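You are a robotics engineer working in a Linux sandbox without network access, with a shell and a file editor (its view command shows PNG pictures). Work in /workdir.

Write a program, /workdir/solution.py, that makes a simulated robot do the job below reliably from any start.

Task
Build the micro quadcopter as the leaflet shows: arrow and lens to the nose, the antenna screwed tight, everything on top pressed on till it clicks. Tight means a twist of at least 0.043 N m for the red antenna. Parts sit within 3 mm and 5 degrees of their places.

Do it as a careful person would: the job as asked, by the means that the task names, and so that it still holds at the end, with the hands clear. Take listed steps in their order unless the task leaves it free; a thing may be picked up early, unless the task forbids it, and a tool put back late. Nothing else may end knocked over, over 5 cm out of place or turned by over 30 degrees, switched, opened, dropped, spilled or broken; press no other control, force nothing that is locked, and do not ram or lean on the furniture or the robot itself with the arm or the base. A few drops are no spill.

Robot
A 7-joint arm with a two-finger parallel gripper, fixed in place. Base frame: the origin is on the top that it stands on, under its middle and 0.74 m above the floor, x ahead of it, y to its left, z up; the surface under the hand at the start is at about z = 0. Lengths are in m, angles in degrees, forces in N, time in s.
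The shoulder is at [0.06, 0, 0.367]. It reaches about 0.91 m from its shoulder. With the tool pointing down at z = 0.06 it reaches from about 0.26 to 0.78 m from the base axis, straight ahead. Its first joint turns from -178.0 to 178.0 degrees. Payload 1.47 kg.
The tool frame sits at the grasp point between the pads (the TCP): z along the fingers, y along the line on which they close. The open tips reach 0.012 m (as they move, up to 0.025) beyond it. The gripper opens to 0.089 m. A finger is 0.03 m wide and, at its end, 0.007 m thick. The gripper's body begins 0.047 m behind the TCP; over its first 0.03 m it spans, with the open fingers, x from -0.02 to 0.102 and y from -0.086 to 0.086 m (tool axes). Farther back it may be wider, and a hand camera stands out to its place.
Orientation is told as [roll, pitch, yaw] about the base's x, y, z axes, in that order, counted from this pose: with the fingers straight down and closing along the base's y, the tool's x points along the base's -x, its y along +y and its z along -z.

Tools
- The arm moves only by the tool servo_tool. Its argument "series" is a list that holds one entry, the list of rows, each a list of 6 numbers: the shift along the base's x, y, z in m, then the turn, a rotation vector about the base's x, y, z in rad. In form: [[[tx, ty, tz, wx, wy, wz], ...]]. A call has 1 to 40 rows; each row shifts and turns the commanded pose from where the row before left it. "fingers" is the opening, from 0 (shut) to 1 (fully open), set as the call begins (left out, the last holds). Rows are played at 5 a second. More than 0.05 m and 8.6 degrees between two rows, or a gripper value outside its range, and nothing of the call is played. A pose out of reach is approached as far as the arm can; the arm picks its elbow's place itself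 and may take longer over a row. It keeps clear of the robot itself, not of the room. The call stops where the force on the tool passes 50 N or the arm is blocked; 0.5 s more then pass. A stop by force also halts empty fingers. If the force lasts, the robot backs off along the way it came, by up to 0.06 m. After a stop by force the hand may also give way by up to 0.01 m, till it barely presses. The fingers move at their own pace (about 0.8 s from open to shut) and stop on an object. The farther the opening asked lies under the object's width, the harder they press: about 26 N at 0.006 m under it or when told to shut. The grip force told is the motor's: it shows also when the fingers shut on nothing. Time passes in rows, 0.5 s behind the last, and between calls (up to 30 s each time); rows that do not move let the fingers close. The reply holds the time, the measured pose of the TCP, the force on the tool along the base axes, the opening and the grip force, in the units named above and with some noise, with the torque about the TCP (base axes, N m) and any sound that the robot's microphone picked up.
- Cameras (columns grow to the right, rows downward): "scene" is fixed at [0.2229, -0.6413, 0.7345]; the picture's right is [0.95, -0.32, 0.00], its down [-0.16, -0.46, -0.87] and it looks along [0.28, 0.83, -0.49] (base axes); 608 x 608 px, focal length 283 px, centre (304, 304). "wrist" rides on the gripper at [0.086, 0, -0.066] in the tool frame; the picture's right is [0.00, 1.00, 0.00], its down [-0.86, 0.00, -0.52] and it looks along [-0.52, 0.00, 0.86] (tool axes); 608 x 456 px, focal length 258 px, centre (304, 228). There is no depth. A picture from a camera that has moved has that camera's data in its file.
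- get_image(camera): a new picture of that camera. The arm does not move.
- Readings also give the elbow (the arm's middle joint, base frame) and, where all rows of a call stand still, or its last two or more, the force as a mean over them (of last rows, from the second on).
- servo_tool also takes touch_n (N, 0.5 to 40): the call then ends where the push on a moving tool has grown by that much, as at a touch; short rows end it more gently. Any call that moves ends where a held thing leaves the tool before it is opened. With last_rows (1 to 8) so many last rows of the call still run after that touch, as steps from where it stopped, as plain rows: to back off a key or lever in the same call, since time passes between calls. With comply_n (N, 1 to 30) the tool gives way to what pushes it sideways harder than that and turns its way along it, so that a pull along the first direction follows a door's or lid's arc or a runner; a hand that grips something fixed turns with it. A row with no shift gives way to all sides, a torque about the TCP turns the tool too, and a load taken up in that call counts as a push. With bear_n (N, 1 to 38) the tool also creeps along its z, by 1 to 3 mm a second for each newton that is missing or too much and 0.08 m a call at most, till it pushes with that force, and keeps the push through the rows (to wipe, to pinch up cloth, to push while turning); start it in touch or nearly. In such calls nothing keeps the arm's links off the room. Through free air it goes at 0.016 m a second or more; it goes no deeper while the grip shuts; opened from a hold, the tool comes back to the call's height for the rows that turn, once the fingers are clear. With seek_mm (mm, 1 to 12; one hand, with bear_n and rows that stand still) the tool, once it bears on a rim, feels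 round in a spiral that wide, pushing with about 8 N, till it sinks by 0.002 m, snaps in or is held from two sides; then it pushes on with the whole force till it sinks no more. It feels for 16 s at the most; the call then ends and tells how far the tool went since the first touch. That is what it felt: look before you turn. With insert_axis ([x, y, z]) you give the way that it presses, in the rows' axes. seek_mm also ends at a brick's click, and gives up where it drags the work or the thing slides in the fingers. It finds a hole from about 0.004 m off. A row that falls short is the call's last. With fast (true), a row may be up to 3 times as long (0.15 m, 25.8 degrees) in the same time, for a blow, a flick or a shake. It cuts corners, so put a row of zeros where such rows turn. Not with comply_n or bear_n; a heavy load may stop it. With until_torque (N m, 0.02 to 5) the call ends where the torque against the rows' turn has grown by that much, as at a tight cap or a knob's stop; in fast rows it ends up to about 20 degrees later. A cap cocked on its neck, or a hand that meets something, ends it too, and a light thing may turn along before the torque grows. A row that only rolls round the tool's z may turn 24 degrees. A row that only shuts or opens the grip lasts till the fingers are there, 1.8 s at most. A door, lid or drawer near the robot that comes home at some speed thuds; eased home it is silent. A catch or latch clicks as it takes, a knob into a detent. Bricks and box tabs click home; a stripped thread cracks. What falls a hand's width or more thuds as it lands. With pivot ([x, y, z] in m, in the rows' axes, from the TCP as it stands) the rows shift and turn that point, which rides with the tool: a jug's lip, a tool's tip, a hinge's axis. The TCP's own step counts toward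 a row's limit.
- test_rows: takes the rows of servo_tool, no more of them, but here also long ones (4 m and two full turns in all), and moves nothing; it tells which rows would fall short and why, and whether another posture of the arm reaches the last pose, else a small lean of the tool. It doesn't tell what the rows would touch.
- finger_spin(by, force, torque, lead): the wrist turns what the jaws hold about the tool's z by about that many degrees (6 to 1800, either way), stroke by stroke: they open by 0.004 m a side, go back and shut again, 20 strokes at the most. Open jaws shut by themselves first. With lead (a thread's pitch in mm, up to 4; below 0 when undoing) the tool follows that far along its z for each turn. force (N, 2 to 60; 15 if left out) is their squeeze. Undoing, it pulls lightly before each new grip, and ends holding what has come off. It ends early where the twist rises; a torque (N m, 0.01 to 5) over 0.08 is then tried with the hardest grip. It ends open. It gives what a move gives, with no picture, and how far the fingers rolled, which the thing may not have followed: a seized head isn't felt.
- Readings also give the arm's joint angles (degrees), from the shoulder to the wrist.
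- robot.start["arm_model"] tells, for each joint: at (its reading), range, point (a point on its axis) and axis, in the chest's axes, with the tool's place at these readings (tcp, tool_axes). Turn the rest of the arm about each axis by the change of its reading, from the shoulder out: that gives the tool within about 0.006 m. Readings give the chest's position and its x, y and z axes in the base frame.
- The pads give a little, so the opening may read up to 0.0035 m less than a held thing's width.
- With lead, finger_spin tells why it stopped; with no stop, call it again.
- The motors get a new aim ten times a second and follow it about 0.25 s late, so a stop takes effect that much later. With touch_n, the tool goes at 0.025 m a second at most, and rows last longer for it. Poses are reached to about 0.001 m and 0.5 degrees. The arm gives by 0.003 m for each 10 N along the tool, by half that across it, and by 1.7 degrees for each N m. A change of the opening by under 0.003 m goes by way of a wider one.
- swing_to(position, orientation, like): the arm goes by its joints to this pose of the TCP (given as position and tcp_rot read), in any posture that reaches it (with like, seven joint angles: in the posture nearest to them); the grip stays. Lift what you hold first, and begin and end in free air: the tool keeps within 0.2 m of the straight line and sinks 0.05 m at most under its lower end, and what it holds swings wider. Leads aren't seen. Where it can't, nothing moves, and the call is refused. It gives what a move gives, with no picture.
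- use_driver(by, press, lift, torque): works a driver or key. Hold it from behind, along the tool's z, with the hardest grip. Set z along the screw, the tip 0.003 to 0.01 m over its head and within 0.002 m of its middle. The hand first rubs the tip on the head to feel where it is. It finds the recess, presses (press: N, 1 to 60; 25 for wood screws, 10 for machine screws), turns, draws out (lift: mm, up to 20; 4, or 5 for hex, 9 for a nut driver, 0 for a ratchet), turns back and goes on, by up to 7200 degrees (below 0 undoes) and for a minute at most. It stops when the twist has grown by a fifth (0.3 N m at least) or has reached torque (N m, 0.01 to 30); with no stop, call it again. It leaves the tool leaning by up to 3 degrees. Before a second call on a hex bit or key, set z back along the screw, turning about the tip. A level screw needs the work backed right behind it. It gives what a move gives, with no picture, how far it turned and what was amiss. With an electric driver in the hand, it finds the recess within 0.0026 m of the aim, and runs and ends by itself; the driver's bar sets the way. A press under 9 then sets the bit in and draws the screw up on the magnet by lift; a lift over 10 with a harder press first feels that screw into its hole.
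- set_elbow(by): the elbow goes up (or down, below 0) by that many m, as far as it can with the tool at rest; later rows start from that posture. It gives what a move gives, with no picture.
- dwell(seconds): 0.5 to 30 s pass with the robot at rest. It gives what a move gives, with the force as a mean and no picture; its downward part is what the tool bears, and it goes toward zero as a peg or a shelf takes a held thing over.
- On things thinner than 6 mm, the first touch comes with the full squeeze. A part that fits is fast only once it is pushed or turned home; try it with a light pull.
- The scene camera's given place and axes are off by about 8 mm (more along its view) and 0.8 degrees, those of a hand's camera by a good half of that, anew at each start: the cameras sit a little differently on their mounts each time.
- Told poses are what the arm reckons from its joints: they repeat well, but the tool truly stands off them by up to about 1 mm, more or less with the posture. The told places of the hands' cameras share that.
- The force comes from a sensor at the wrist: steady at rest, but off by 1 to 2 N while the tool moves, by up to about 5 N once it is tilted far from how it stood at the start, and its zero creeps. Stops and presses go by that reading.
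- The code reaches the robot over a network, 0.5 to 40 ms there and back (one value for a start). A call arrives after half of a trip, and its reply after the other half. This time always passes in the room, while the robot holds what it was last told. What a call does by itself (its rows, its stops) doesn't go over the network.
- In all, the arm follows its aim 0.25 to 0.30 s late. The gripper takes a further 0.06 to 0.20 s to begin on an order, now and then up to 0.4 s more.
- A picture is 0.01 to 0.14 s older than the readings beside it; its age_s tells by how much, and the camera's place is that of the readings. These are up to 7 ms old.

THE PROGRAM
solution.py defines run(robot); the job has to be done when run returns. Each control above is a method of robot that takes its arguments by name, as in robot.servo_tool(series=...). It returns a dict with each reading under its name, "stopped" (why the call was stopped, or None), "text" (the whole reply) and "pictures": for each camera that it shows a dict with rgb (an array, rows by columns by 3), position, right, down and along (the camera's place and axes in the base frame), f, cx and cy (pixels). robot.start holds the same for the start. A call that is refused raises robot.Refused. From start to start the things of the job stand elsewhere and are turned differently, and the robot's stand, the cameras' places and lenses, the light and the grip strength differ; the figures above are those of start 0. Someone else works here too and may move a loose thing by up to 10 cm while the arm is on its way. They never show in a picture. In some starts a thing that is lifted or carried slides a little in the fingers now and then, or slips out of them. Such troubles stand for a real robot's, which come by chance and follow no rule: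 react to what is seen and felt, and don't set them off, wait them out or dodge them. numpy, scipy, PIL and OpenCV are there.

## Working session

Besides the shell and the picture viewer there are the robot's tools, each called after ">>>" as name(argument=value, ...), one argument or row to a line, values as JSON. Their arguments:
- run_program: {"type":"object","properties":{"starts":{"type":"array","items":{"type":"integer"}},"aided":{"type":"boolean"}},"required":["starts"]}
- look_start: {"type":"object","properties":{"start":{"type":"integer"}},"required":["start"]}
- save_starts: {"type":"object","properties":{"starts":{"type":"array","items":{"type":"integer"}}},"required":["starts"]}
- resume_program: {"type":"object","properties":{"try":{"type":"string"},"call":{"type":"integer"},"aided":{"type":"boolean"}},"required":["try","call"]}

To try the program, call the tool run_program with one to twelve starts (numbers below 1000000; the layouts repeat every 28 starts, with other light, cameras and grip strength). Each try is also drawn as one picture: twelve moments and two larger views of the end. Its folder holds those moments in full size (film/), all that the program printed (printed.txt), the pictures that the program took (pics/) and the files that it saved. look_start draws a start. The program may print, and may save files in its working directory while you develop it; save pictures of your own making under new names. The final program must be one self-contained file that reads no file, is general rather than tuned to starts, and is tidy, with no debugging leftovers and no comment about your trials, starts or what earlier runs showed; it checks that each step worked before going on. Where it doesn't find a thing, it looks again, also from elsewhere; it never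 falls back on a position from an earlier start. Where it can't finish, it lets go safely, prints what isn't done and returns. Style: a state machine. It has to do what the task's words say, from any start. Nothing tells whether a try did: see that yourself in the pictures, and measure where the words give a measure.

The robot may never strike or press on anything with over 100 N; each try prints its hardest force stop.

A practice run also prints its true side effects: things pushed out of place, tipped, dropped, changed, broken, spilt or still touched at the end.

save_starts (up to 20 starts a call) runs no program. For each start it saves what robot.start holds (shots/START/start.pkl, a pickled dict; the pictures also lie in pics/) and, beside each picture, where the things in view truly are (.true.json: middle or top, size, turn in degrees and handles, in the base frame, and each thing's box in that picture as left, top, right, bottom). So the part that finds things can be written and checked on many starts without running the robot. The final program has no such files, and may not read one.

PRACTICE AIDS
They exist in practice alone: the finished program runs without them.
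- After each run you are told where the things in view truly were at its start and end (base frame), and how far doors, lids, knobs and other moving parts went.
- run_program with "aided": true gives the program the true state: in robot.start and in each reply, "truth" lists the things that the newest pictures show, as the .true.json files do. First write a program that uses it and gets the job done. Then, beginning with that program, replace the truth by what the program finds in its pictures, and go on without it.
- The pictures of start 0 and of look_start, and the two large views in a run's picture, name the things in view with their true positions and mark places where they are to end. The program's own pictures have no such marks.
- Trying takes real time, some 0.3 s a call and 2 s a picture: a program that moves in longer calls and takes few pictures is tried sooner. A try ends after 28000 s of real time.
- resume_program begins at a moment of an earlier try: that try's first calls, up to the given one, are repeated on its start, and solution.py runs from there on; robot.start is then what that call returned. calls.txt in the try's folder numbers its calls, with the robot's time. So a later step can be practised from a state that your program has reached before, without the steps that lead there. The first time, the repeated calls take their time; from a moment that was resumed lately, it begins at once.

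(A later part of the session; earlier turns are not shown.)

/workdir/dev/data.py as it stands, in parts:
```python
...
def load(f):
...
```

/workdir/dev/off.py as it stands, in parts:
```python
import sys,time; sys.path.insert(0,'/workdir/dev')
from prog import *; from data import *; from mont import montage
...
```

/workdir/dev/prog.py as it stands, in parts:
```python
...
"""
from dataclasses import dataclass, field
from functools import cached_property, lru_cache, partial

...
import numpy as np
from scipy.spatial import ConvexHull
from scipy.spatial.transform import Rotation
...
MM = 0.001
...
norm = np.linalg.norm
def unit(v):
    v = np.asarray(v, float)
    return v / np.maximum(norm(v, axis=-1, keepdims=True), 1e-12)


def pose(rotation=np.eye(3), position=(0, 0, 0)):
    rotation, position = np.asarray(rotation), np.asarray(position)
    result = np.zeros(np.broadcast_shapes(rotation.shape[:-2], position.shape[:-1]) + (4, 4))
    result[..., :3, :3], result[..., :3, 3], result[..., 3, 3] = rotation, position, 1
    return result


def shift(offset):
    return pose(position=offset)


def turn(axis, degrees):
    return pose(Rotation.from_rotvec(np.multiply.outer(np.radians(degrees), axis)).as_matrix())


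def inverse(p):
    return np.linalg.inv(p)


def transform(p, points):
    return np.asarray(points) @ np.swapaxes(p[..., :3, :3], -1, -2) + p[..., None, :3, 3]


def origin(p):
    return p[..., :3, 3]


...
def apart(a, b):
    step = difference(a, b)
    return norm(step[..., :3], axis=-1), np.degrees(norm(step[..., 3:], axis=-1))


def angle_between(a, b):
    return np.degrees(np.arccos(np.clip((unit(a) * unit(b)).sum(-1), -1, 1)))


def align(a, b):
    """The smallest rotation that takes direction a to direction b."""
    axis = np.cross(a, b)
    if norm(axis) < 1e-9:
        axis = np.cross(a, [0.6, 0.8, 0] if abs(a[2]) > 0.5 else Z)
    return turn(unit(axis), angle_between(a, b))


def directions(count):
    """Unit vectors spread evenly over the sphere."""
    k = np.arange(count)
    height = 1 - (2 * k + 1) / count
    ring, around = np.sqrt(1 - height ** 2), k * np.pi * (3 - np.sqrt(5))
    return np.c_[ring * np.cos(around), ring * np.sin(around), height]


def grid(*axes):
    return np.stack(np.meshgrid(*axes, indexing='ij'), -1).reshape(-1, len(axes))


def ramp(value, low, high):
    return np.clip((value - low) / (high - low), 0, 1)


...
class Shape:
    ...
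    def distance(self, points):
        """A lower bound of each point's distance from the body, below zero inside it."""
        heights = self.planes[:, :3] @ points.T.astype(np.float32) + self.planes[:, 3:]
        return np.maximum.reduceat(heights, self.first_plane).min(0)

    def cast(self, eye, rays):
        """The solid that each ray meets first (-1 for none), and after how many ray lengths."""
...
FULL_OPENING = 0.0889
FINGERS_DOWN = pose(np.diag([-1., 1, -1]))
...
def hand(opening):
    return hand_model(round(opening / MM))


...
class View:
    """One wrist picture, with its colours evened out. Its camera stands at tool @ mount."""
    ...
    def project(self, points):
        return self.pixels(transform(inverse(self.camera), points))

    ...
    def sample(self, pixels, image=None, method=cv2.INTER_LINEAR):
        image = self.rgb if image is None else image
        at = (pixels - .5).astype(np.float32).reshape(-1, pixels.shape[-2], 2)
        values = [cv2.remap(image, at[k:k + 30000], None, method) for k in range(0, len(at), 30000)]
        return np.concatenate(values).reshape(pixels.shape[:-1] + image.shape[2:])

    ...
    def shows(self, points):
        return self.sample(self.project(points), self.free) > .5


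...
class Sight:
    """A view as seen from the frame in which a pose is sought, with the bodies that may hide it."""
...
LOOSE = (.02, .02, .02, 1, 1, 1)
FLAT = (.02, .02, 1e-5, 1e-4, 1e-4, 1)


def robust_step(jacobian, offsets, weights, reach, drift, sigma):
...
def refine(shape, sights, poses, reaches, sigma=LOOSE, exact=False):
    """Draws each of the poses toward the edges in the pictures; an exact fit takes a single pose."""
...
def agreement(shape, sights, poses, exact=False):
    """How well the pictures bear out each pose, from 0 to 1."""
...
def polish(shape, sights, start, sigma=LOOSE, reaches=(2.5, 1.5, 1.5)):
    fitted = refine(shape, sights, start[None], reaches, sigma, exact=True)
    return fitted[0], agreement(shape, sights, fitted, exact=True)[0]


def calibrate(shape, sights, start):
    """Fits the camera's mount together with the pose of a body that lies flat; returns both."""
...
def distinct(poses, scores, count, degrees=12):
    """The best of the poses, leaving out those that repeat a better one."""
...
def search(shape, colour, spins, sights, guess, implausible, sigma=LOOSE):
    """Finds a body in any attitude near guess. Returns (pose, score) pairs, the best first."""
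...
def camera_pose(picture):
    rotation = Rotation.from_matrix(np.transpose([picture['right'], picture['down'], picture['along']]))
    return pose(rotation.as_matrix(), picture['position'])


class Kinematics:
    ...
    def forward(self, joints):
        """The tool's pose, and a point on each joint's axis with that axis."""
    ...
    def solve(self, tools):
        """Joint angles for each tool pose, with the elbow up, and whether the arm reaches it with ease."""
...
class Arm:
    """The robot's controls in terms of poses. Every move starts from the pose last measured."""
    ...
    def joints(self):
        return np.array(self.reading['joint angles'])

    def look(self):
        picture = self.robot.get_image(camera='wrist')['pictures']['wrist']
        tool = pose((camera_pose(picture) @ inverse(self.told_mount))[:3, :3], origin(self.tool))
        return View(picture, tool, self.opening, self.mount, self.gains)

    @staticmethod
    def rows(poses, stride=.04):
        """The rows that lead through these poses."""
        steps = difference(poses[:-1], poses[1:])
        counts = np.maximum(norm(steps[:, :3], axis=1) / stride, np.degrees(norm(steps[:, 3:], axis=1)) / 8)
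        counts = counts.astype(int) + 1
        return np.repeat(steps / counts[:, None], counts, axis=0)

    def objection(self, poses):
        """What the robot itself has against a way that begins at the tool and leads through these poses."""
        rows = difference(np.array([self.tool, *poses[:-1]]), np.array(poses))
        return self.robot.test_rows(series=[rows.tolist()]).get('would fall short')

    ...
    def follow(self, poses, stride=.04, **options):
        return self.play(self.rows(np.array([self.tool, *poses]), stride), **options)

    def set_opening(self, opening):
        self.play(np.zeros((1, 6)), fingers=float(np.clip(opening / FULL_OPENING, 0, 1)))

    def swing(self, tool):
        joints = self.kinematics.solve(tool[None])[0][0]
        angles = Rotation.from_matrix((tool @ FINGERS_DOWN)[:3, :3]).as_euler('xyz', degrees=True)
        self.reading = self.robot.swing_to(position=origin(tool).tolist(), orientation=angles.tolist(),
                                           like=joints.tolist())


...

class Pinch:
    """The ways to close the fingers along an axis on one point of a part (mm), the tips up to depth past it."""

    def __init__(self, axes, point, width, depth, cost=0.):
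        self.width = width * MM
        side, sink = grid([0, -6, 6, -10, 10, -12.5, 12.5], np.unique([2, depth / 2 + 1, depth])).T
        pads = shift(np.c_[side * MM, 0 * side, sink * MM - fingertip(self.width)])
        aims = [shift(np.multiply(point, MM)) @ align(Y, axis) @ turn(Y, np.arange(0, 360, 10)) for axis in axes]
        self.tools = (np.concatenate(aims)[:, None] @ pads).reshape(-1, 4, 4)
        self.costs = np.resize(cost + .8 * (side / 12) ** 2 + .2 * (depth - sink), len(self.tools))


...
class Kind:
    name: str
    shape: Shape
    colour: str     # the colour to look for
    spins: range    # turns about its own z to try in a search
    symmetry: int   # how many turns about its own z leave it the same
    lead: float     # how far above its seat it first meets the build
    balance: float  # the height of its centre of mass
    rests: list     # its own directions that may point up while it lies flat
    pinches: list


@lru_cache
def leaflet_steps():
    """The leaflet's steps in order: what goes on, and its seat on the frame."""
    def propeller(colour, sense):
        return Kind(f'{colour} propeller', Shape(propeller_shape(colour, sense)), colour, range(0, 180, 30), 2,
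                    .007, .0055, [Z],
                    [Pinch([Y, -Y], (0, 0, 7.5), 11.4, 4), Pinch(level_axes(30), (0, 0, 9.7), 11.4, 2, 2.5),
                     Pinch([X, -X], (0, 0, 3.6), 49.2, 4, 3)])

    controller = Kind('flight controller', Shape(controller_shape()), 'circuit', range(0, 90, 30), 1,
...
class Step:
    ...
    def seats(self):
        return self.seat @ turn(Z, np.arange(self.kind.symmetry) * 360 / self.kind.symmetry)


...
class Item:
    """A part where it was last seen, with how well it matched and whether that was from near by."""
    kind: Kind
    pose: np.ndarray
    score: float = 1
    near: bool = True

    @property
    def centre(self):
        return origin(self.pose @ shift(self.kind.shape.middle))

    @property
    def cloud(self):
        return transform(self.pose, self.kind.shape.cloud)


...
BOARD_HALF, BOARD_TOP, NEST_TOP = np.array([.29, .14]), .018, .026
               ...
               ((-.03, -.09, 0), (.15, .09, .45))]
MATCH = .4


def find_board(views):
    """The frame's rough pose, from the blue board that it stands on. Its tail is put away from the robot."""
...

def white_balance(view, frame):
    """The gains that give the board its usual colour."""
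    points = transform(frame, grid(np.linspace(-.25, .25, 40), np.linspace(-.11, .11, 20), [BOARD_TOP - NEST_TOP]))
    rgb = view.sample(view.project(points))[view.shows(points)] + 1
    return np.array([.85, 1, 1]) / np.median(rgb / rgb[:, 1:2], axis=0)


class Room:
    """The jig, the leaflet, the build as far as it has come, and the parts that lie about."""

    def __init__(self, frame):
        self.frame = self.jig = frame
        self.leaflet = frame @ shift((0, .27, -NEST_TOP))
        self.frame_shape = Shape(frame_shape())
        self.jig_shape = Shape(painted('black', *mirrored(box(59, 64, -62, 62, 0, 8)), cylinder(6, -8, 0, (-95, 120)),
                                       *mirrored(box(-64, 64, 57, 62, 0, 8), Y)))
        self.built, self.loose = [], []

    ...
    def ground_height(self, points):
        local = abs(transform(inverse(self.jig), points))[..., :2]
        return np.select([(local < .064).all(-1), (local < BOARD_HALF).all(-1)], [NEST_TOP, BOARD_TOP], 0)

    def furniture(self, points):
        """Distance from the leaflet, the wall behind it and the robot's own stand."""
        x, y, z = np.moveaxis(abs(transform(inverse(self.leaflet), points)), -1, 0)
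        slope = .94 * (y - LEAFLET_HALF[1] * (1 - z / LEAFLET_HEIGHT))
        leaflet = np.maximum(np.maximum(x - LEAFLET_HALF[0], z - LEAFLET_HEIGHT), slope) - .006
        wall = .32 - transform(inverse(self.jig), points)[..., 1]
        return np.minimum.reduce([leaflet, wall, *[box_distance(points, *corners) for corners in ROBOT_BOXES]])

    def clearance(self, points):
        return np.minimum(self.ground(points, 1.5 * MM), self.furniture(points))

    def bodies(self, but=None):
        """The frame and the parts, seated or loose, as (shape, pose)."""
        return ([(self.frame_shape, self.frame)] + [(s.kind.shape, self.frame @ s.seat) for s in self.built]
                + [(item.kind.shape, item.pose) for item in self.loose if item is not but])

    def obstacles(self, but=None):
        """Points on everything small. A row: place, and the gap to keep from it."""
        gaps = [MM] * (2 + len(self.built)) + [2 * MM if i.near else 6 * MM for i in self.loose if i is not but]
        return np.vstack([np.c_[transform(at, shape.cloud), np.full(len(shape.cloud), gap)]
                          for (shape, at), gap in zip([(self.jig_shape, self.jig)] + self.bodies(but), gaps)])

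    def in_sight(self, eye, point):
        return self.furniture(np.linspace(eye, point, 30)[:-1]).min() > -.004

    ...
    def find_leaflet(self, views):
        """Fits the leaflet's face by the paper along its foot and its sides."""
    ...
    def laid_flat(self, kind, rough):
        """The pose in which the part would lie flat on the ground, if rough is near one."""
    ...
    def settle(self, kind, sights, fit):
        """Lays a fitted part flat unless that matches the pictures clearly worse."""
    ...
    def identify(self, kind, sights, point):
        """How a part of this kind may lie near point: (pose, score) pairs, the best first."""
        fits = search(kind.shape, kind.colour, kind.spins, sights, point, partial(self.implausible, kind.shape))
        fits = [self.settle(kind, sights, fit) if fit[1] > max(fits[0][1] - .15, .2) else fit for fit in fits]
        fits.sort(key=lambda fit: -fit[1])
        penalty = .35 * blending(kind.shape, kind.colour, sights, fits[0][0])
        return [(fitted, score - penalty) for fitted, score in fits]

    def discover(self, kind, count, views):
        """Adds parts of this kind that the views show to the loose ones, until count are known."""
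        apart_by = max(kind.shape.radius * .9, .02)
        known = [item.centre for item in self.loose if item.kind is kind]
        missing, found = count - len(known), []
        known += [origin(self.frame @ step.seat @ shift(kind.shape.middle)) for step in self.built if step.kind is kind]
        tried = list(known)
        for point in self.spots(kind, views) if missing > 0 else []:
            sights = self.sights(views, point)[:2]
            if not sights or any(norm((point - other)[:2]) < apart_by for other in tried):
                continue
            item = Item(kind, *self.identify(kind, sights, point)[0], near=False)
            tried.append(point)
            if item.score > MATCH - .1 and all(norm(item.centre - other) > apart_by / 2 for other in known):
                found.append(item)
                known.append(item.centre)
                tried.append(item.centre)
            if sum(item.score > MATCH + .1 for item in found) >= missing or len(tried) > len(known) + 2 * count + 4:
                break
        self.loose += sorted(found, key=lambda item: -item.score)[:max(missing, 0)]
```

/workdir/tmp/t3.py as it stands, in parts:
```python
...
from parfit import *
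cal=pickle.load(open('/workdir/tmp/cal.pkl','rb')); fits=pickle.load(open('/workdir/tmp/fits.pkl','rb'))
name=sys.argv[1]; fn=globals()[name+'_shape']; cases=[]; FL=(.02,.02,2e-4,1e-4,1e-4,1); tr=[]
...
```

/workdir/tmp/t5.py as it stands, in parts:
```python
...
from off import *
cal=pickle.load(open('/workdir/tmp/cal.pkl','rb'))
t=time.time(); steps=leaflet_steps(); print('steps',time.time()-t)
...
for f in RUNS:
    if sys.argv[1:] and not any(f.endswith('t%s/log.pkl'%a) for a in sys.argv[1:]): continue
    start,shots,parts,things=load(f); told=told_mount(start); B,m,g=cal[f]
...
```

```bash
cd /workdir && sed -i 's/from scipy.spatial import ConvexHull/from scipy.spatial import ConvexHull, KDTree/; s/^from functools/from enum import Enum, auto\nfrom functools/' src/a_geometry.py && cat > src/h_planner.py <<'E'


# ----------------------------------------------------------------------------------------- planner

SHOULDER = np.array([.06, 0, .367])
MOST_LEAN, MOST_SLANT, STANDOFF, RELEASE = 67, 42, .04, .007


class Setback(Exception):
    """Something went wrong that a fresh try may put right."""


def azimuth(points):
    return np.degrees(np.arctan2(points[..., 1], points[..., 0] - SHOULDER[0]))


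def lean(tools):
    return angle_between(tools[..., :3, 2], -Z)


def yaw(tools):
    twist = tools @ FINGERS_DOWN
    return np.degrees(np.arctan2(twist[..., 1, 0] - twist[..., 0, 1], twist[..., 0, 0] + twist[..., 1, 1]))


def heading(tools):
    """How far the camera's side of the hand is turned from pointing away from the robot."""
    return (yaw(tools) - azimuth(origin(tools))) % 360 - 180


def strain(tools):
    return .6 * (lean(tools) / 40) ** 2 + .4 * (heading(tools) / 110) ** 2


def blend(a, b, shares):
    """Poses between two tool poses that never turn the wrist through its stop."""
    ends = np.array([a, b])
    yaws = heading(ends) + 180 + azimuth(origin(ends))
    leans = Rotation.from_matrix((ends @ FINGERS_DOWN @ turn(Z, -yaws))[:, :3, :3]).as_rotvec()
    weights = np.c_[1 - shares, shares]
    return pose(Rotation.from_rotvec(weights @ leans).as_matrix()) @ turn(Z, weights @ yaws) @ FINGERS_DOWN


def ways_down(kind, grips, width):
    """For each grip, the cost of the best way to put the part down, and the tool's direction that is then up.

    Where the hand keeps a part from lying flat, it is let go on an edge from which it falls the right way.
    """
    corners = kind.shape.corners[ConvexHull(kind.shape.corners).vertices]
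    costs, ups = np.full(len(grips), np.inf), np.zeros((len(grips), 3))
    for rest in kind.rests:
        flat = rest @ grips[:, :3, :3]
        k = np.nonzero(abs(flat[:, 1]) < .25)[0]
        for sense in (1, -1):
            tips = np.arange(0, 75, 5)
            up = flat[k] @ turn(Y, sense * tips)[:, :3, :3]
            own_up = np.einsum('nij,tnj->tni', grips[k, :3, :3], up)
            lowest = (own_up @ corners.T).min(-1)
            rising = np.diff(kind.balance * own_up[..., 2] - lowest, axis=0, append=-np.inf) > 0
            falls_right = np.logical_and.accumulate(rising) | (tips == 0)[:, None]
            room = (up @ hand(width)[0].corners.T).min(-1) + (own_up * origin(grips[k])).sum(-1) - lowest
            tilt = angle_between(-up, Z)
            cost = angle_between(rest, Z) / 20 + tips[:, None] / 20 + (tilt / 50) ** 2 + ramp(-room, -.001, .004) * 2
            cost[~falls_right | (tilt > MOST_LEAN) | (room < -.004)] = np.inf
            best = cost.argmin(0), np.arange(len(k))
            better = cost[best] < costs[k]
            costs[k[better]], ups[k[better]] = cost[best][better], up[best][better]
    return costs, ups


@dataclass
class Grip:
    tool: np.ndarray   # in the part's frame
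    width: float
    opening: float
    way: np.ndarray    # from the grip to where the hand waits
    direct: bool       # whether the part can go to its seat in this grip


class Planner:
    """Chooses poses and ways for the hand in the room as it is now, apart from the part being handled."""

    def __init__(self, arm, room, handled=None):
        self.arm, self.room, self.handled = arm, room, handled
        self.obstacles = room.obstacles(but=handled)
        self.tree = KDTree(self.obstacles[:, :3])

    def reachable(self, tools):
        joints, easy = self.arm.kinematics.solve(tools)
        _, points, axes = self.arm.kinematics.forward(joints)
        elbow, wrist, flange = points[:, 3], points[:, 5], points[:, 6]
        balls = np.stack([wrist + .03 * axes[:, 5], wrist - .03 * axes[:, 5], flange, flange - .07 * axes[:, 6],
                          .75 * wrist + .25 * elbow, (wrist + elbow) / 2], 1)
        gaps = np.minimum(self.room.clearance(balls), self.tree.query(balls, distance_upper_bound=.06)[0])
        return easy & (gaps.min(1) > .054)

    @staticmethod
    def misses(shape, at, obstacles, margin):
        local = transform(inverse(at), obstacles[:, :3])
        near = ((local > shape.corners.min(0) - .015) & (local < shape.corners.max(0) + .015)).all(1)
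        return not near.any() or (shape.distance(local[near]) - obstacles[near, 3]).min() > margin

    def clear(self, tool, opening, margin=0.):
        shape, points = hand(opening)
        return (self.room.clearance(transform(tool, points)).min() > margin + .7 * MM
                and self.misses(shape, tool, self.obstacles, margin))

    def way_out(self, tool, opening, part):
        """A short straight way by which the open hand can come to a part or leave it, or None."""
        closing, own = tool[:3, 1], np.c_[part.cloud, np.full(len(part.cloud), MM)]
        for direction in (unit(Z - closing[2] * closing), -tool[:3, 2]):
            poses = shift(np.outer([0, .2, .5, 1], STANDOFF * direction)) @ tool
            if all(self.clear(p, opening) and self.misses(hand(opening)[0], p, own, 0) for p in poses):
                return STANDOFF * direction
        return None

    def seat_for(self, step, grip, width, margin=0.):
        """Of the seats that are alike, one that the hand can take the part to, and the way out; or None."""
        if lean(grip) > (MOST_SLANT + 5 if step.kind.name != 'antenna' else 4):
            return None
        seats = self.room.frame @ step.seats
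        for seat in seats[np.argsort(strain(seats @ grip))[:3]]:
            tools = shift(np.outer([0, .008, .018, .03], Z)) @ seat @ grip
            if all(self.clear(tool, width, margin) for tool in tools):
                way = self.way_out(shift(-margin * Z) @ tools[0], width + RELEASE, Item(step.kind, seat))
                if way is not None and self.reachable(tools[:1])[0]:
                    return inverse(self.room.frame) @ seat, way
        return None

    def grips(self, extra_cost, failed):
        """Yields the grips that the hand can take on the handled part, the cheapest first."""
        item, options = self.handled, []
        for pinch in item.kind.pinches:
            tools = item.pose @ pinch.tools
            k = np.nonzero(lean(tools) < MOST_LEAN)[0]
            k = k[self.room.clearance(transform(tools[k], hand(pinch.width)[0].corners)).min(1) > .7 * MM]
            costs = pinch.costs[k] + strain(tools[k]) + extra_cost(pinch.tools[k], pinch.width)
            for other in failed if len(k) else []:
                costs += 1.5 * ramp(-apart(other, tools[k])[1], -45, -5)
            options += [(cost, pinch.tools[i], pinch.width) for cost, i in zip(costs, k) if cost < np.inf]
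        options.sort(key=lambda option: option[0])
        for first in range(0, len(options), 200):
            batch = options[first:first + 200]
            tools = item.pose @ np.array([grip for _, grip, _ in batch])
            for k in np.nonzero(self.reachable(tools))[0]:
                _, grip, width = batch[k]
                for gap in (.016, .011, .007) if self.clear(tools[k], width) else ():
                    way = self.way_out(tools[k], width + gap, item)
                    if way is not None:
                        yield Grip(grip, width, width + gap, way, False)
                        break

    def grip_for(self, step, failed):
        """A grip that takes the handled part to the step's seat, else one to put it down better; or None."""
        def slant_cost(grips, _):
            slant = lean(grips)
            return np.where(slant < (MOST_SLANT if step.kind.name != 'antenna' else 1), (slant / 30) ** 2, np.inf)

        for grip in islice(self.grips(slant_cost, failed), 150) if step else ():
            if self.seat_for(step, grip.tool, grip.width):
                return replace(grip, direct=True)
        return next(self.grips(lambda grips, width: ways_down(self.handled.kind, grips, width)[0], failed), None)

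    def free_spots(self):
        """Open places on the board or in front of it, at an easy reach, the best first."""
        local = np.vstack([grid(np.arange(-.24, .25, .02), np.arange(-.1, .07, .02), [0]),
                           grid(np.arange(-.3, .31, .02), [-.185], [0])])
        spots = transform(self.room.jig, local[abs(local[:, :2]).max(1) > .11])
        spots[:, 2] = self.room.ground_height(spots)
        space = np.minimum(self.tree.query(spots)[0], self.room.furniture(spots + .07 * Z) - .03)
        reach = norm((spots - SHOULDER)[:, :2], axis=1)
        merit = np.minimum(space, .085) - .15 * np.maximum(abs(reach - .5) - .06, 0) - .015 * (spots[:, 2] == 0)
        return spots[np.argsort(-merit)][space[np.argsort(-merit)] > .04]

    def rest_for(self, grip, width):
        """The tool's pose for putting the handled part down in the open, and the way out."""
        kind = self.handled.kind
        (cost,), (up,) = ways_down(kind, grip[None], width)
        attitude = align(up, Z) if cost < np.inf else pose(self.arm.tool[:3, :3])
        part = attitude @ inverse(grip)
        lowest = min(transform(part, kind.shape.corners)[:, 2].min(),
                     transform(attitude, hand(width)[0].corners)[:, 2].min() - MM)
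        centred = shift([*-origin(part @ shift(kind.shape.middle))[:2], -lowest]) @ attitude
        for spot in self.free_spots()[:40]:
            tools = shift(spot) @ turn(Z, np.arange(0, 360, 20)) @ centred
            tools = tools[self.reachable(tools)]
            for tool in tools[np.argsort(strain(tools))]:
                way = self.way_out(tool, width + 2 * RELEASE, Item(kind, tool @ inverse(grip)))
                if way is not None:
                    return tool, way
        raise Setback(f'no room to put the {kind.name} down')

    def viewpoints(self, target, distance, earlier):
        """Yields tool poses that put target in the middle of the picture, unlike the earlier views."""
        mount = self.arm.mount
        outward = np.cross(unit((target - SHOULDER) * (1, 1, 0)), Z)
        attitudes = turn(outward, [0, 20, 35, -20])[:, None] @ turn(Z, np.arange(0, 360, 15)) @ FINGERS_DOWN
        tools = shift(target) @ attitudes.reshape(-1, 4, 4) @ shift(-origin(mount @ shift(distance * Z)))
        eyes = origin(tools @ mount)
        costs = strain(tools) + 2 * ramp(angle_between(eyes - target, Z), 35, 60)
        costs += .002 * abs(heading(tools) - heading(self.arm.tool))
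        for view in earlier:
            costs += 2 * ramp(-angle_between(eyes - target, origin(view.camera) - target), -55, -10)
        marks = target + .012 * directions(8) * (1, 1, .3)
        for shape, at in self.room.bodies(but=self.handled)[1:] if self.handled else []:
            if norm(origin(at) - target) < .1:
                costs += [3 * (shape.cast(eye, transform(inverse(at), marks) - eye)[1] < 1).mean()
                          for eye in transform(inverse(at), eyes)]
        order = np.argsort(costs)
        for k in order[self.reachable(tools[order])]:
            if self.room.in_sight(eyes[k], target) and self.clear(tools[k], FULL_OPENING, .008):
                yield tools[k]

    def route(self, goal, opening, hold=None):
        """A low way from the tool to goal that clears everything, also with a part held at hold; or None."""
        start = self.arm.tool
        for lift, inward in ((0, 0), (.025, 0), (.05, 0), (.08, 0), (.05, .4), (.12, 0), (.12, .5), (.2, .5), (.3, .8)):
            height = max(start[2, 3], goal[2, 3], min(max(start[2, 3], goal[2, 3]) + lift, .36))
            a, b, middle = (np.r_[origin(p)[:2], height] for p in (start, goal, self.room.frame))
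            a, b = (p + .06 * inward * unit(middle - p) for p in (a, b))
            via = (a + b) / 2 * (1 - inward) + middle * inward
            turning = abs(heading(goal) - heading(start)) + abs(azimuth(b) - azimuth(a)) + lean(goal) + lean(start)
            shares = np.linspace(0, 1, 3 + 2 * int(max((norm(via - a) + norm(b - via)) / .036, turning / 8)))
            across = shift(np.transpose([np.interp(shares, (0, .5, 1), axis) for axis in zip(a, via, b)]))
            across = across @ blend(start, goal, shares)
            up, down = (shift(np.linspace(0 * Z, q - origin(p), 3 + int(norm(q - origin(p)) / .015))[1:]) @ p
                        for p, q in ((start, a), (goal, b)))
            checks = [(p, .005) for p in across] + [(p, -MM) for p in (*up, *down)]
            if all(self.clear(p, opening, gap) and self.clears_part(p, hold, gap) for p, gap in checks):
                way = [across[0], *across[::2], across[-1], goal]
                if self.reachable(across[2::2]).all() and not self.arm.objection(way[::-(len(way) // 30 + 1)][::-1]):
                    return way
        return None

    def clears_part(self, tool, hold, margin):
        if hold is None:
            return True
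        shape, at = self.handled.kind.shape, tool @ hold
        return (self.room.clearance(transform(at, shape.corners)).min() > margin
                and self.misses(shape, at, self.obstacles, margin))
E
sed -i 's/^from dataclasses import dataclass, field/from dataclasses import dataclass, field, replace/; s/^from functools import cached_property, lru_cache, partial/from functools import cached_property, lru_cache, partial\nfrom itertools import islice/' src/a_geometry.py
cat > src/i_builder.py <<'E'


# ----------------------------------------------------------------------------------- state machine

NEAR, WIDE = .175, .33
TWIST, THREAD_MM = .058, .7
MOST_TRIES = 14
NUDGES = MM * np.array([(0, 0, 0), (0, 0, 0), (1, 0, 0), (-1, 0, 0), (0, 1, 0), (0, -1, 0), (2, 0, 0), (-2, 0, 0)])


class State(Enum):
    FIND_FRAME = auto()
    SURVEY = auto()
    CHOOSE = auto()
    INSPECT = auto()
    GRIP = auto()
    SEAT = auto()
    SCREW = auto()
    CHECK = auto()
    SET_DOWN = auto()
    FIND_FALLEN = auto()
    FINISH = auto()


class Slip(Setback):
    """The held part has left the fingers."""


class Builder:
    """Each state is the method of the same name, which returns the state to go to."""

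    def __init__(self, robot):
        self.robot, self.arm, self.steps = robot, Arm(robot), leaflet_steps()
        self.room = self.item = self.plan = None
        self.hold = None      # the held part's pose in the tool's frame
        self.views = []       # the latest pictures of the part in hand
        self.failed = []      # the tool poses of grips that didn't work
        self.tries = self.surveys = 0
        self.clicked = False

    def run(self):
        state = State.FIND_FRAME
        while state is not State.FINISH and self.tries <= MOST_TRIES:
            try:
                state = getattr(self, state.name.lower())()
            except (Setback, self.robot.Refused) as trouble:
                print(f'{state.name}: {trouble}')
                state = self.recover(trouble)
        self.finish()

    def recover(self, trouble):
        self.tries += 1
        if self.room is None:
            return State.FIND_FRAME
        if isinstance(trouble, Slip):
            return State.FIND_FALLEN
        return State.CHOOSE if self.hold is None else State.SET_DOWN

    @property
    def remaining(self):
        return self.steps[len(self.room.built) if self.room else 0:]

    @property
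    def step(self):
        return self.remaining[0]

    def needed(self, kind):
        return sum(step.kind is kind for step in self.remaining)

    def planner(self):
        return Planner(self.arm, self.room, self.item)

    # moves

    def move(self, poses, stride=.04, **options):
        """Follows the poses and returns why that was stopped, if it was. Notices a part that slips out."""
        stopped = self.arm.follow(poses, stride, **options)
        self.clicked |= 'snap' in str(self.arm.reading.get('heard'))
        if self.hold is not None and ('left the tool' in str(stopped) or self.arm.opening < self.plan.width - .006):
            self.item.pose, self.hold = self.arm.tool @ self.hold, None
            raise Slip(f'the {self.item.kind.name} slipped out of the fingers')
        return stopped

    def travel(self, goals, opening=None):
        """Goes to the first of the goals to which there is a clear way."""
        handled = self.item if self.hold is not None else None
        planner = Planner(self.arm, self.room, handled)
        options = {} if opening is None else {'fingers': opening / FULL_OPENING}
        for goal in islice(goals, 6):
            way = planner.route(goal, max(opening or 0, self.arm.opening), self.hold)
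            if way:
                if self.move(way, **options):
                    self.move([shift(.03 * Z) @ self.arm.tool], .01, touch_n=10)
                    raise Setback('the arm was stopped on its way')
                return
        self.move([shift(.02 * Z) @ self.arm.tool], .01, touch_n=5)
        raise Setback('no clear way')

    def arrive(self, goal, stride, touch):
        """Goes straight to goal, feeling its way; returns how far short of it the tool came to rest."""
        for _ in range(2):
            if self.move([goal], stride, touch_n=touch) or apart(self.arm.tool, goal)[0] < .3 * MM:
                break
        return apart(self.arm.tool, goal)[0]

    def let_go(self, opening, way):
        self.item.pose, self.hold = self.arm.tool @ self.hold, None
        self.arm.set_opening(opening)
        self.move([shift(way) @ self.arm.tool], .01)

    # looking

    def look_at(self, target, distance, earlier=()):
        self.travel(self.planner().viewpoints(target, distance, earlier), FULL_OPENING)
        return self.arm.look()

    def look_around(self, target, distance, count):
        views = []
        for _ in range(count):
            views.append(self.look_at(target, distance, views))
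        return views

    def look_over(self):
        """Pictures of the whole work place, taken from other places each time."""
        self.item, views = None, []
        shifts = [(0, -.07, .05), (.07, .05, -.11), (-.06, -.14, 0)]
        along, *across = shifts[self.surveys % len(shifts)]
        self.surveys += 1
        for k, x in enumerate(np.linspace(-.28, .28, 5) + along):
            target = origin(self.room.jig @ shift((x, across[k % 2], -.01)))
            with suppress(Setback):
                views.append(self.look_at(target, WIDE, views[-1:] if self.surveys > 1 else ()))
        return views

    def discover(self, views):
        for kind in dict.fromkeys(step.kind for step in self.remaining):
            self.room.discover(kind, self.needed(kind), views)

    def measure_hold(self, view):
        """Fits the held part in the picture; returns how far it has moved in the fingers, and turned."""
        shape, sights = self.item.kind.shape, [Sight(view, in_hand=True)]
        hold, score = polish(shape, sights, self.hold, (.0006, .0006, .0006, .02, .1, .1), (4, 3, 2, 1.5))
        if score < MATCH + .1 or apart(self.hold, hold)[0] > .002:
            slides = shift(grid([-.006, 0, .006], [0], [-.006, 0, .006, .012]))[:, None] @ turn(Y, [-25, 0, 25])
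            poses = refine(shape, sights, slides.reshape(-1, 4, 4) @ self.hold, (12, 8, 5, 3), IN_HAND)
            poses = distinct(poses, agreement(shape, sights, poses), 3, 5)
            other, better = max((polish(shape, sights, p, IN_HAND) for p in poses), key=lambda fit: fit[1])
            if better > score + .03:
                hold, score = other, better
        if score < MATCH - .1:
            raise Setback(f'the {self.item.kind.name} is not in the fingers as it should be')
        change, self.hold = apart(self.hold, hold), hold
        return change

    def measure_frame(self, view):
        room = self.room
        hiding = room.bodies()[1:len(room.built) + 1] + [(self.item.kind.shape, view.tool @ self.hold)]
        frame, score = polish(room.frame_shape, [Sight(view, hiding=hiding)], room.frame,
                              (.001, .001, .0002, .0003, .0003, .01), (4, 2.5, 1.5, 1.5))
        if score > MATCH - .15:
            room.frame = shift((NEST_TOP - frame[2, 3]) * Z) @ frame

    # states

    def find_frame(self):
        pictures = self.robot.start['pictures']
        if self.tries:
            side = turn(Z, [45, -45, 0, 90, -90][self.tries % 5])
            self.arm.swing(side @ shift((.5, 0, .42)) @ turn(Z, 180) @ FINGERS_DOWN)
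            pictures = {name: self.robot.get_image(camera=name)['pictures'][name] for name in pictures}
        room = Room(find_board([View(p, camera_pose(p), 0, np.eye(4)) for p in pictures.values()]))
        centre = origin(room.frame)
        self.arm.set_opening(FULL_OPENING)
        self.arm.swing(shift([*centre[:2], .34]) @ turn(Z, azimuth(centre) + 180) @ FINGERS_DOWN)
        self.arm.balance_white(room.frame)
        top = self.arm.look()
        if room.find_frame(top) < MATCH - .1:
            raise Setback('the frame is not in the picture')
        self.room = room
        try:
            wide = [top] + self.look_over()
            room.find_leaflet(wide)
            near = self.look_around(origin(room.frame) + .01 * Z, NEAR + .01, 3)
            sights = [Sight(view) for view in near + wide if view.shows(origin(room.frame)[None])[0]]
            room.frame, self.arm.mount = calibrate(room.frame_shape, sights, room.frame)
            if agreement(room.frame_shape, sights, room.frame[None], exact=True)[0] < MATCH - .05:
                raise Setback('the pictures of the frame disagree')
        except Setback:
            self.room, self.arm.mount = None, self.arm.told_mount
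            raise
        for view in wide:
            view.mount = self.arm.mount
        room.jig, self.tries = room.frame, 0
        room.find_leaflet(wide)
        self.discover(wide + near[:1])
        return State.CHOOSE

    def survey(self):
        self.tries += 2
        if self.surveys % 3 == 0:
            self.room.dismissed.clear()
        self.discover(self.look_over())
        return State.CHOOSE

    def choose(self):
        if not self.remaining:
            return State.FINISH
        items = [item for item in self.room.loose if item.kind is self.step.kind]
        self.item = max(items, key=lambda item: item.score - item.trouble, default=None)
        return State.INSPECT if items else State.SURVEY

    def inspect(self):
        room, item = self.room, self.item
        self.views = self.look_around(item.centre, NEAR, 2)
        fits = room.identify(item.kind, room.sights(self.views, item.centre, item), item.centre)
        if fits[0][1] > MATCH / 2 and item.kind.in_doubt(fits):
            self.views.append(self.look_at(item.centre, NEAR, self.views))
            fits = room.identify(item.kind, room.sights(self.views, item.centre, item), item.centre)
        found = fits[0][1] > MATCH
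        if found:
            (item.pose, item.score), item.near = fits[0], True
        else:
            room.dismiss(item)
        for kind in room.refresh(self.views, item) | (set() if found else {item.kind}):
            room.discover(kind, self.needed(kind), self.views)
        if not found:
            raise Setback(f'the {item.kind.name} is not where it was seen')
        return State.GRIP

    def grip(self):
        room, item = self.room, self.item
        self.plan = plan = self.planner().grip_for(self.step if item.kind is self.step.kind else None, self.failed)
        if plan is None:
            return self.make_room()
        self.failed.append(item.pose @ plan.tool)
        item.trouble += .2
        self.arm.set_opening(plan.opening)
        self.travel([shift(plan.way) @ item.pose @ plan.tool])
        if not room.confirm(item, self.arm.look(), self.views):
            self.failed.pop()
            raise Setback(f'the {item.kind.name} has been moved')
        tool = item.pose @ plan.tool
        if self.arm.objection([tool]):
            raise Setback(f'the arm does not reach the {item.kind.name}')
        short = self.arrive(tool, .005, 4)
        if short < .003:
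            self.arm.set_opening(0)
        if short >= .003 or abs(self.arm.opening - plan.width) > .0035:
            self.arm.set_opening(plan.opening)
            self.move([shift(plan.way) @ tool], .01)
            raise Setback(f'the fingers missed the {item.kind.name}')
        self.failed.pop()
        hold = inverse(self.arm.tool) @ item.pose
        self.hold = shift(-origin(hold @ plan.tool)[1] * Y) @ hold
        self.move([shift(plan.way) @ tool], .01)
        self.measure_hold(self.arm.look())
        return State.SEAT if plan.direct else State.SET_DOWN

    def make_room(self):
        """Turns to the loose part that lies nearest to one that can't be gripped."""
        blocked = self.item
        blocked.trouble += .2
        others = [item for item in self.room.loose if item is not blocked]
        self.item = min(others, key=lambda item: norm(item.centre - blocked.centre), default=None)
        if self.item is None or norm(self.item.centre - blocked.centre) > .09 or blocked.kind is not self.step.kind:
            raise Setback(f'there is no grip on the {blocked.kind.name}')
        self.tries += 1
        return State.INSPECT

    def seat(self):
        kind, width = self.step.kind, self.plan.width
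        choice = self.planner().seat_for(self.step, inverse(self.hold), width, -1.5 * MM)
        if choice is None:
            raise Setback(f'the {kind.name} cannot go to its seat as it is held')
        seat, way = choice

        def above(height):
            return shift(height * Z) @ self.room.frame @ seat @ inverse(self.hold)

        def height():
            return (self.arm.tool @ self.hold)[2, 3] - (self.room.frame @ seat)[2, 3]

        self.travel([above(kind.lead + .012)])
        for nudge in NUDGES:
            view = self.arm.look()
            moved, turned = self.measure_hold(view)
            if moved > .003 or turned > 6:
                self.tries += 1
                return State.SEAT
            self.measure_frame(view)
            nudge = shift(self.arm.tool[:3, :3] @ nudge * (1, 1, 0))
            self.clicked = False
            self.arrive(nudge @ above(kind.lead + .002), .004, 3)
            if kind.name == 'antenna':
                self.move([nudge @ above(-.001)], .001, touch_n=3)
                if height() < kind.lead - 1.5 * MM:
                    return State.SCREW
            else:
                self.move([nudge @ above(-.008)], .0015, touch_n=10)
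                if not self.clicked and height() < .004:
                    self.move([shift(-.012 * Z) @ self.arm.tool], .001, touch_n=22)
                if self.clicked or height() < .0015:
                    self.let_go(width + RELEASE, way)
                    return State.CHECK
            self.move([shift((kind.lead + .012 - height()) * Z) @ self.arm.tool], .006)
        raise Setback(f'the {kind.name} does not go onto its seat')

    def screw(self):
        stud = origin(self.room.frame @ self.step.seat)
        grip_height = self.arm.tool[2, 3]
        self.hold = None
        tight = 0
        for degrees in (180, 720, 720, 360, 360, 360, 360):
            self.arm.reading = self.robot.finger_spin(by=degrees, torque=TWIST, lead=THREAD_MM, force=15)
            tight = tight + 1 if 'twist' in str(self.arm.reading['stopped']) else 0
            if tight == 2:
                break
            self.move([shift([*stud[:2], grip_height]) @ turn(Z, yaw(self.arm.tool)) @ FINGERS_DOWN], .002, touch_n=3)
        self.move([shift(STANDOFF * Z) @ self.arm.tool], .01)
        self.item.pose, self.clicked = self.room.frame @ self.step.seat, tight == 2
        return State.CHECK

    def check(self):
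        room, item, step = self.room, self.item, self.step
        item.pose = room.frame @ min(step.seats, key=lambda seat: apart(room.frame @ seat, item.pose)[1])
        seated = room.on_seat(item, [self.arm.look()], self.clicked)
        if not seated:
            self.views = self.look_around(item.centre, NEAR, 2)
            seated = room.on_seat(item, self.views, self.clicked)
        if not seated or (step.kind.name == 'antenna' and not self.clicked):
            raise Setback(f'the {step.kind.name} is not fast on its seat')
        room.loose.remove(item)
        room.built.append(step)
        self.item, self.failed, self.tries = None, [], 0
        return State.CHOOSE

    def set_down(self):
        self.tries += 1
        for _ in range(3):
            tool, way = self.planner().rest_for(inverse(self.hold), self.plan.width)
            self.travel([shift(.025 * Z) @ tool])
            moved = turned = 0
            with suppress(Setback):
                moved, turned = self.measure_hold(self.arm.look())
            if moved < 1.5 * MM and turned < 1.5:
                break
        if self.arrive(shift(.003 * Z) @ tool, .004, 3) < .001:
            self.move([shift(-.001 * Z) @ tool], .001, touch_n=2)
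        self.let_go(self.plan.width + 2 * RELEASE, way)
        self.item.near, self.failed = False, []
        return State.INSPECT if self.item.kind is self.step.kind else State.CHOOSE

    def find_fallen(self):
        below = self.item.centre
        below[2] = self.room.ground_height(below) + .01
        self.room.loose.remove(self.item)
        self.item, self.failed = None, []
        self.move([shift(.03 * Z) @ self.arm.tool], .01, touch_n=5)
        self.discover(self.look_around(below, (NEAR + WIDE) / 2, 2))
        return State.CHOOSE

    def finish(self):
        if self.hold is not None:
            with suppress(Setback, self.robot.Refused):
                self.set_down()
        if self.hold is not None:
            with suppress(Setback):
                self.move([shift(-self.arm.tool[2, 3] * Z) @ self.arm.tool], .003, touch_n=3)
                self.let_go(self.plan.width + RELEASE, STANDOFF * Z)
        if self.room:
            with suppress(Setback, self.robot.Refused):
                self.item = None
                self.travel(self.planner().viewpoints(origin(self.room.frame), WIDE, ()))
        names = ', '.join(step.kind.name for step in self.remaining)
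        print(f'Not done: {names}.' if names else 'The quadcopter is built.')


def run(robot):
    Builder(robot).run()
E
sed -i 's/^from dataclasses/from contextlib import suppress\nfrom dataclasses/' src/a_geometry.py
python - <<'E'
s=open('src/c_vision.py').read()
s=s.replace("FLAT = (.02, .02, 1e-5, 1e-4, 1e-4, 1)\n","FLAT = (.02, .02, 1e-5, 1e-4, 1e-4, 1)\nIN_HAND = (.003, .001, .004, .03, .5, .3)\n")
open('src/c_vision.py','w').write(s)
s=open('src/e_arm.py').read()
s=s.replace('''    @staticmethod
    def rows''','''    def balance_white(self, frame):
        """Sets the gains that give the board around the frame its usual colour."""
        self.gains = 1
        view = self.look()
        points = transform(frame, grid(np.linspace(-.25, .25, 40), np.linspace(-.11, .11, 20), [-.008]))
        rgb = view.sample(view.project(points))[view.shows(points)] + 1
        self.gains = np.array([.85, 1, 1]) / np.median(rgb / rgb[:, 1:2], axis=0)

    @staticmethod
    def rows''')
open('src/e_arm.py','w').write(s)
s=open('src/f_parts.py').read()
s=s.replace('''    pinches: list
''','''    pinches: list

    @property
    def alike(self):
        return turn(Z, np.arange(self.symmetry) * 360 / self.symmetry)

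    def in_doubt(self, fits):
        """Whether the best of the fits is weak, or has a close rival in another attitude."""
        (best, top), rivals = fits[0], fits[1:]
        return top < MATCH + .1 or any(score > top - .06 and apart(best @ self.alike, rival)[1].min() > 25
                                       for rival, score in rivals)
''').replace("        return self.seat @ turn(Z, np.arange(self.kind.symmetry) * 360 / self.kind.symmetry)","        return self.seat @ self.kind.alike")
s=s.replace("    near: bool = True\n","    near: bool = True\n    trouble: float = 0\n")
s=s.replace("class Pinch:","MATCH = .4\n\n\nclass Pinch:")
open('src/f_parts.py','w').write(s)
s=open('src/g_room.py').read()
a=s.index("def white_balance"); b=s.index("class Room")
s=s[:a]+s[b:]
s=s.replace("MATCH = .4\n","").replace("self.built, self.loose = [], []","self.built, self.loose, self.dismissed = [], [], []")
s=s.replace("        tried = list(known)\n","        tried = known + [item.centre for item in self.dismissed if item.kind is kind]\n        limit = len(tried) + 3 * count + 5\n").replace("len(tried) > len(known) + 2 * count + 4","len(tried) > limit + len(found)")
s=s.replace('''        fits = search(kind.shape''','''        if not sights:
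            return [(shift(point), 0)]
        fits = search(kind.shape''')
s+='''
    def dismiss(self, item):
        self.loose.remove(item)
        self.dismissed.append(item)

    def refresh(self, views, target):
        """Measures the parts around target anew. Drops those that are gone, and returns their kinds."""
        gone = set()
        for item in [i for i in self.loose if i is not target and norm(i.centre - target.centre) < .12]:
            sights = self.sights(views, item.centre, item)
            if len(sights) < 2:
                continue
            fit = self.settle(item.kind, sights, polish(item.kind.shape, sights, item.pose, reaches=(4, 2.5, 1.5)))
            if fit[1] < MATCH + .15:
                fit = self.identify(item.kind, sights, item.centre)[0]
            if fit[1] > MATCH - .1:
                (item.pose, item.score), item.near = fit, True
            else:
                self.loose.remove(item)
                gone.add(item.kind)
        return gone

    def confirm(self, item, view, earlier):
        """Whether a last picture shows the part where it was measured. If so, it adds to the measurement."""
        shape, hiding = item.kind.shape, self.bodies(but=item)[1:]
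        if view.shows(item.cloud).mean() < .3:
            return True
        fitted, score = polish(shape, [Sight(view, hiding=hiding)], item.pose, (.001, .001, .0005, .01, .01, .03))
        if score < MATCH - .1 or apart(fitted @ shift(shape.middle), item.pose @ shift(shape.middle))[0] > .003:
            return False
        sights = [Sight(v, hiding=hiding) for v in (view, *earlier)]
        item.pose = self.settle(item.kind, sights, polish(shape, sights, item.pose))[0]
        return True

    def on_seat(self, item, views, clicked):
        """Whether the pictures show the part at its pose, which is its seat. A click makes up for a poor sight."""
        sights = [Sight(view, hiding=self.bodies(but=item)) for view in views]
        fitted, score = polish(item.kind.shape, sights, item.pose, (.0005, .0005, .003, .02, .02, .05), (4, 3, 2, 1.5))
        off, turned = apart(fitted, item.pose)
        return score > MATCH - .15 * clicked and off < (.003 if clicked else .002) and turned < 5 + 3 * clicked
'''
open('src/g_room.py','w').write(s)
E
./build.sh && python -c "
import sys; sys.path.insert(0,'dev'); import prog" && wc dev/prog.py
```

```text
 1746 10064 85948 dev/prog.py
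```

```bash
cd /workdir && wc src/*.py && sed -n 1,25p src/a_geometry.py && grep -c "def dismiss" src/g_room.py; grep -n "^class \|^def " dev/prog.py | awk -F'[ (:]' '{print $3}' | sort | uniq -d; grep -n "    def " dev/prog.py | awk '{print $3}' | cut -d'(' -f1 | sort | uniq -d
```

```text
  306  1602 13160 src/a_geometry.py
   63   514  3787 src/b_models.py
  234  1397 11454 src/c_vision.py
   73   438  3582 src/d_search.py
  116   555  5738 src/e_arm.py
  102   610  4546 src/f_parts.py
  233  1625 13849 src/g_room.py
  240  1575 12983 src/h_planner.py
  379  1748 16849 src/i_builder.py
 1746 10064 85948 total
"""Builds the micro quadcopter.

The wrist camera finds the frame and the parts by fitting solid models to its pictures. A planner
picks grips that clear the surroundings, and sets a part down to grip it anew where no single grip
takes it to its seat. A state machine takes the parts in the leaflet's order and checks every step.

Poses are 4x4 matrices. Lengths are in m and angles in degrees; only the models are drawn in mm.
"""
from contextlib import suppress
from dataclasses import dataclass, field, replace
from enum import Enum, auto
from functools import cached_property, lru_cache, partial
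from itertools import islice

import cv2
import numpy as np
from scipy.spatial import ConvexHull, KDTree
from scipy.spatial.transform import Rotation

cv2.setNumThreads(1)


# ---------------------------------------------------------------------------------------- geometry

MM = 0.001
1
__init__
camera
cloud
discover
find_frame
```

```bash
cd /workdir && cat > tmp/t7.py <<'E'
import sys; sys.path.insert(0,'/workdir/dev')
from off import *
cal=pickle.load(open('/workdir/tmp/cal.pkl','rb')); res=pickle.load(open('tmp/fits.pkl','rb')); steps=leaflet_steps()
kinds=list(dict.fromkeys(s.kind for s in steps))
class Fake:
    def __init__(s,start): s.start=start
    def test_rows(s,series): return {}
def put(arm,T):
    arm.reading=dict(arm.reading,position=origin(T),tcp_rot=Rotation.from_matrix((T@FINGERS_DOWN)[:3,:3]).as_euler('xyz',degrees=True))
for f in RUNS:
    if sys.argv[1:] and not any(f.endswith('t%s/log.pkl'%a) for a in sys.argv[1:]): continue
    start,shots,parts,things=load(f); B,m,g=cal[f]; arm=Arm(Fake(start)); room=Room(B); put(arm,shift(origin(B)+.12*Z)@turn(Z,azimuth(origin(B))+180)@FINGERS_DOWN)
    L=[x for x in things if 'leaflet' in x['name']][0]; room.leaflet=shift([*L['centre'][:2],0])@turn(Z,L['yaw'])
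    for ff,t,T,s in res:
        if ff==f:
            k=[k for k in kinds if k.name in t['name']][0]; fl=room.laid_flat(k,T)
            room.loose.append(Item(k,T if fl is None else fl))
    print(f[-16:-8]); t00=time.time()
    for step in steps:
        items=[i for i in room.loose if i.kind is step.kind]
        if not items: room.built.append(step); continue
        item=items[0]; out='%s r%.2f tilt%d:'%(step.kind.name[:6],norm(item.centre-SHOULDER),angle_between(item.pose[:3,2],Z)); t0=time.time(); odd=False
        for n in range(4):
            P=Planner(arm,room,item); v=next(P.viewpoints(item.centre,NEAR,()),None)
            if v is None or not Planner(arm,room).route(v,FULL_OPENING): out+=' NOVIEW'; odd=True
            else: put(arm,v)
            G=P.grip_for(step,[])
            if G is None: out+=' NOGRIP'; odd=True; break
            T=item.pose@G.tool; pad=inverse(G.tool)
            out+=' [w%d+%d lean%d slant%d head%d]'%(G.width*1000,(G.opening-G.width)*1000+.1,lean(T),lean(G.tool),heading(T))
            odd|=lean(T)>25 or not G.direct
            if not Planner(arm,room).route(shift(G.way)@T,G.opening): out+=' NOROUTE'; odd=True
            put(arm,shift(G.way)@T)
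            if G.direct:
                seat,way=P.seat_for(step,G.tool,G.width); goal=shift((step.kind.lead+.012)*Z)@B@seat@G.tool
                w=P.route(goal,G.width,inverse(G.tool))
                if not w: out+=' NOCARRY'; odd=True
                put(arm,goal); break
            tool,way=P.rest_for(G.tool,G.width)
            if not P.route(shift(.025*Z)@tool,G.width,inverse(G.tool)): out+=' NOCARRY'
            put(arm,shift(way)@tool); Q=tool@inverse(G.tool); ups=np.array(item.kind.rests)@Q[:3,:3].T; up=ups[ups[:,2].argmax()]
            out+=' down lean%d tilt%d'%(lean(tool),angle_between(Q[:3,2],Z))
            if item.kind.name[0]=='f' or angle_between(up,Z)>30: up=Q[:3,2]
            c=origin(Q@shift(item.kind.shape.middle)); Q=shift(c)@align(up,Z)@shift(-c)@Q; p=transform(Q,item.kind.shape.corners)
            item.pose=shift(-(p[:,2]-room.ground_height(p)).min()*Z)@Q
        if odd or time.time()-t0>3: print('  ',out,'%.1fs'%(time.time()-t0))
        room.loose.remove(item); room.built.append(step)
    print('   total %.1fs'%(time.time()-t00))
E
python tmp/t7.py
```

```text
_start21
   camera r0.86 tilt180: [w18+16 lean59 slant120 head5] down lean10 tilt110 [w18+16 lean40 slant50 head-6] down lean29 tilt19 [w18+16 lean0 slant0 head-66] 0.7s
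   duct r0.59 tilt32: [w58+16 lean32 slant0 head-4] 0.5s
   duct r0.52 tilt32: [w58+16 lean32 slant0 head-2] 0.6s
   orange r0.88 tilt0: [w11+16 lean30 slant30 head-11] 0.4s
   orange r0.86 tilt0: [w11+16 lean29 slant29 head44] 0.3s
   total 4.7s
9_start1
   duct r0.41 tilt26: [w58+16 lean26 slant0 head-5] 1.1s
   green  r0.55 tilt47: [w11+16 lean37 slant9 head70] 0.3s
   total 5.4s
_start10
   flight r0.58 tilt32: [w32+7 lean26 slant20 head22] 0.5s
   batter r0.83 tilt180: [w57+16 lean59 slant120 head-20] down lean10 tilt110 [w57+16 lean59 slant30 head1] 0.5s
   orange r0.65 tilt89: [w11+16 lean6 slant90 head-3] down lean50 tilt40 [w11+16 lean0 slant0 head-5] 0.6s
   total 6.3s
_start17
   cover r0.58 tilt47: [w38+7 lean45 slant9 head52] 0.3s
   batter r0.74 tilt90: [w57+16 lean20 slant70 head-81] down lean45 tilt25 [w16+16 lean0 slant0 head87] 0.5s
   orange r0.67 tilt158: NOGRIP 0.2s
   total 4.5s
_start19
   flight r0.56 tilt31: [w32+7 lean26 slant19 head17] down lean9 tilt10 [w32+16 lean0 slant0 head-89] 1.2s
   cover r0.85 tilt29: [w62+16 lean20 slant49 head-1] down lean49 tilt0 [w38+16 lean0 slant0 head-87] 0.5s
   total 5.8s
9_start2
   antenn r0.39 tilt92: [w17+16 lean32 slant59 head-46] NOCARRY down lean59 tilt0 [w17+16 lean0 slant0 head6] 1.6s
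   green  r0.42 tilt0: [w11+16 lean39 slant40 head27] 0.4s
   total 6.7s
_start25
   flight r0.82 tilt180: [w32+16 lean10 slant170 head-7] down lean9 tilt180 [w32+16 lean0 slant0 head50] 0.5s
   duct r0.39 tilt0: [w58+16 lean29 slant29 head-1] 0.5s
   green  r0.85 tilt0: [w11+16 lean30 slant30 head46] 0.4s
   total 5.3s
_start27
   cover r0.64 tilt38: [w38+16 lean28 slant9 head-87] 0.3s
   antenn r0.40 tilt0: [w17+16 lean9 slant9 head-1] down lean9 tilt0 [w17+16 lean0 slant0 head-3] 1.5s
   duct r0.50 tilt31: [w58+16 lean31 slant0 head13] 0.6s
   orange r0.56 tilt92: [w11+16 lean14 slant89 head-19] down lean64 tilt25 [w11+16 lean0 slant0 head-37] 0.7s
   total 8.2s
9_start4
   flight r0.88 tilt0: [w32+16 lean29 slant29 head29] down lean29 tilt0 [w32+16 lean0 slant0 head87] 0.6s
   cover r0.84 tilt30: NOGRIP 0.2s
   batter r0.81 tilt180: [w57+16 lean49 slant130 head-9] down lean9 tilt120 [w16+16 lean0 slant0 head87] 0.4s
   total 6.4s
```

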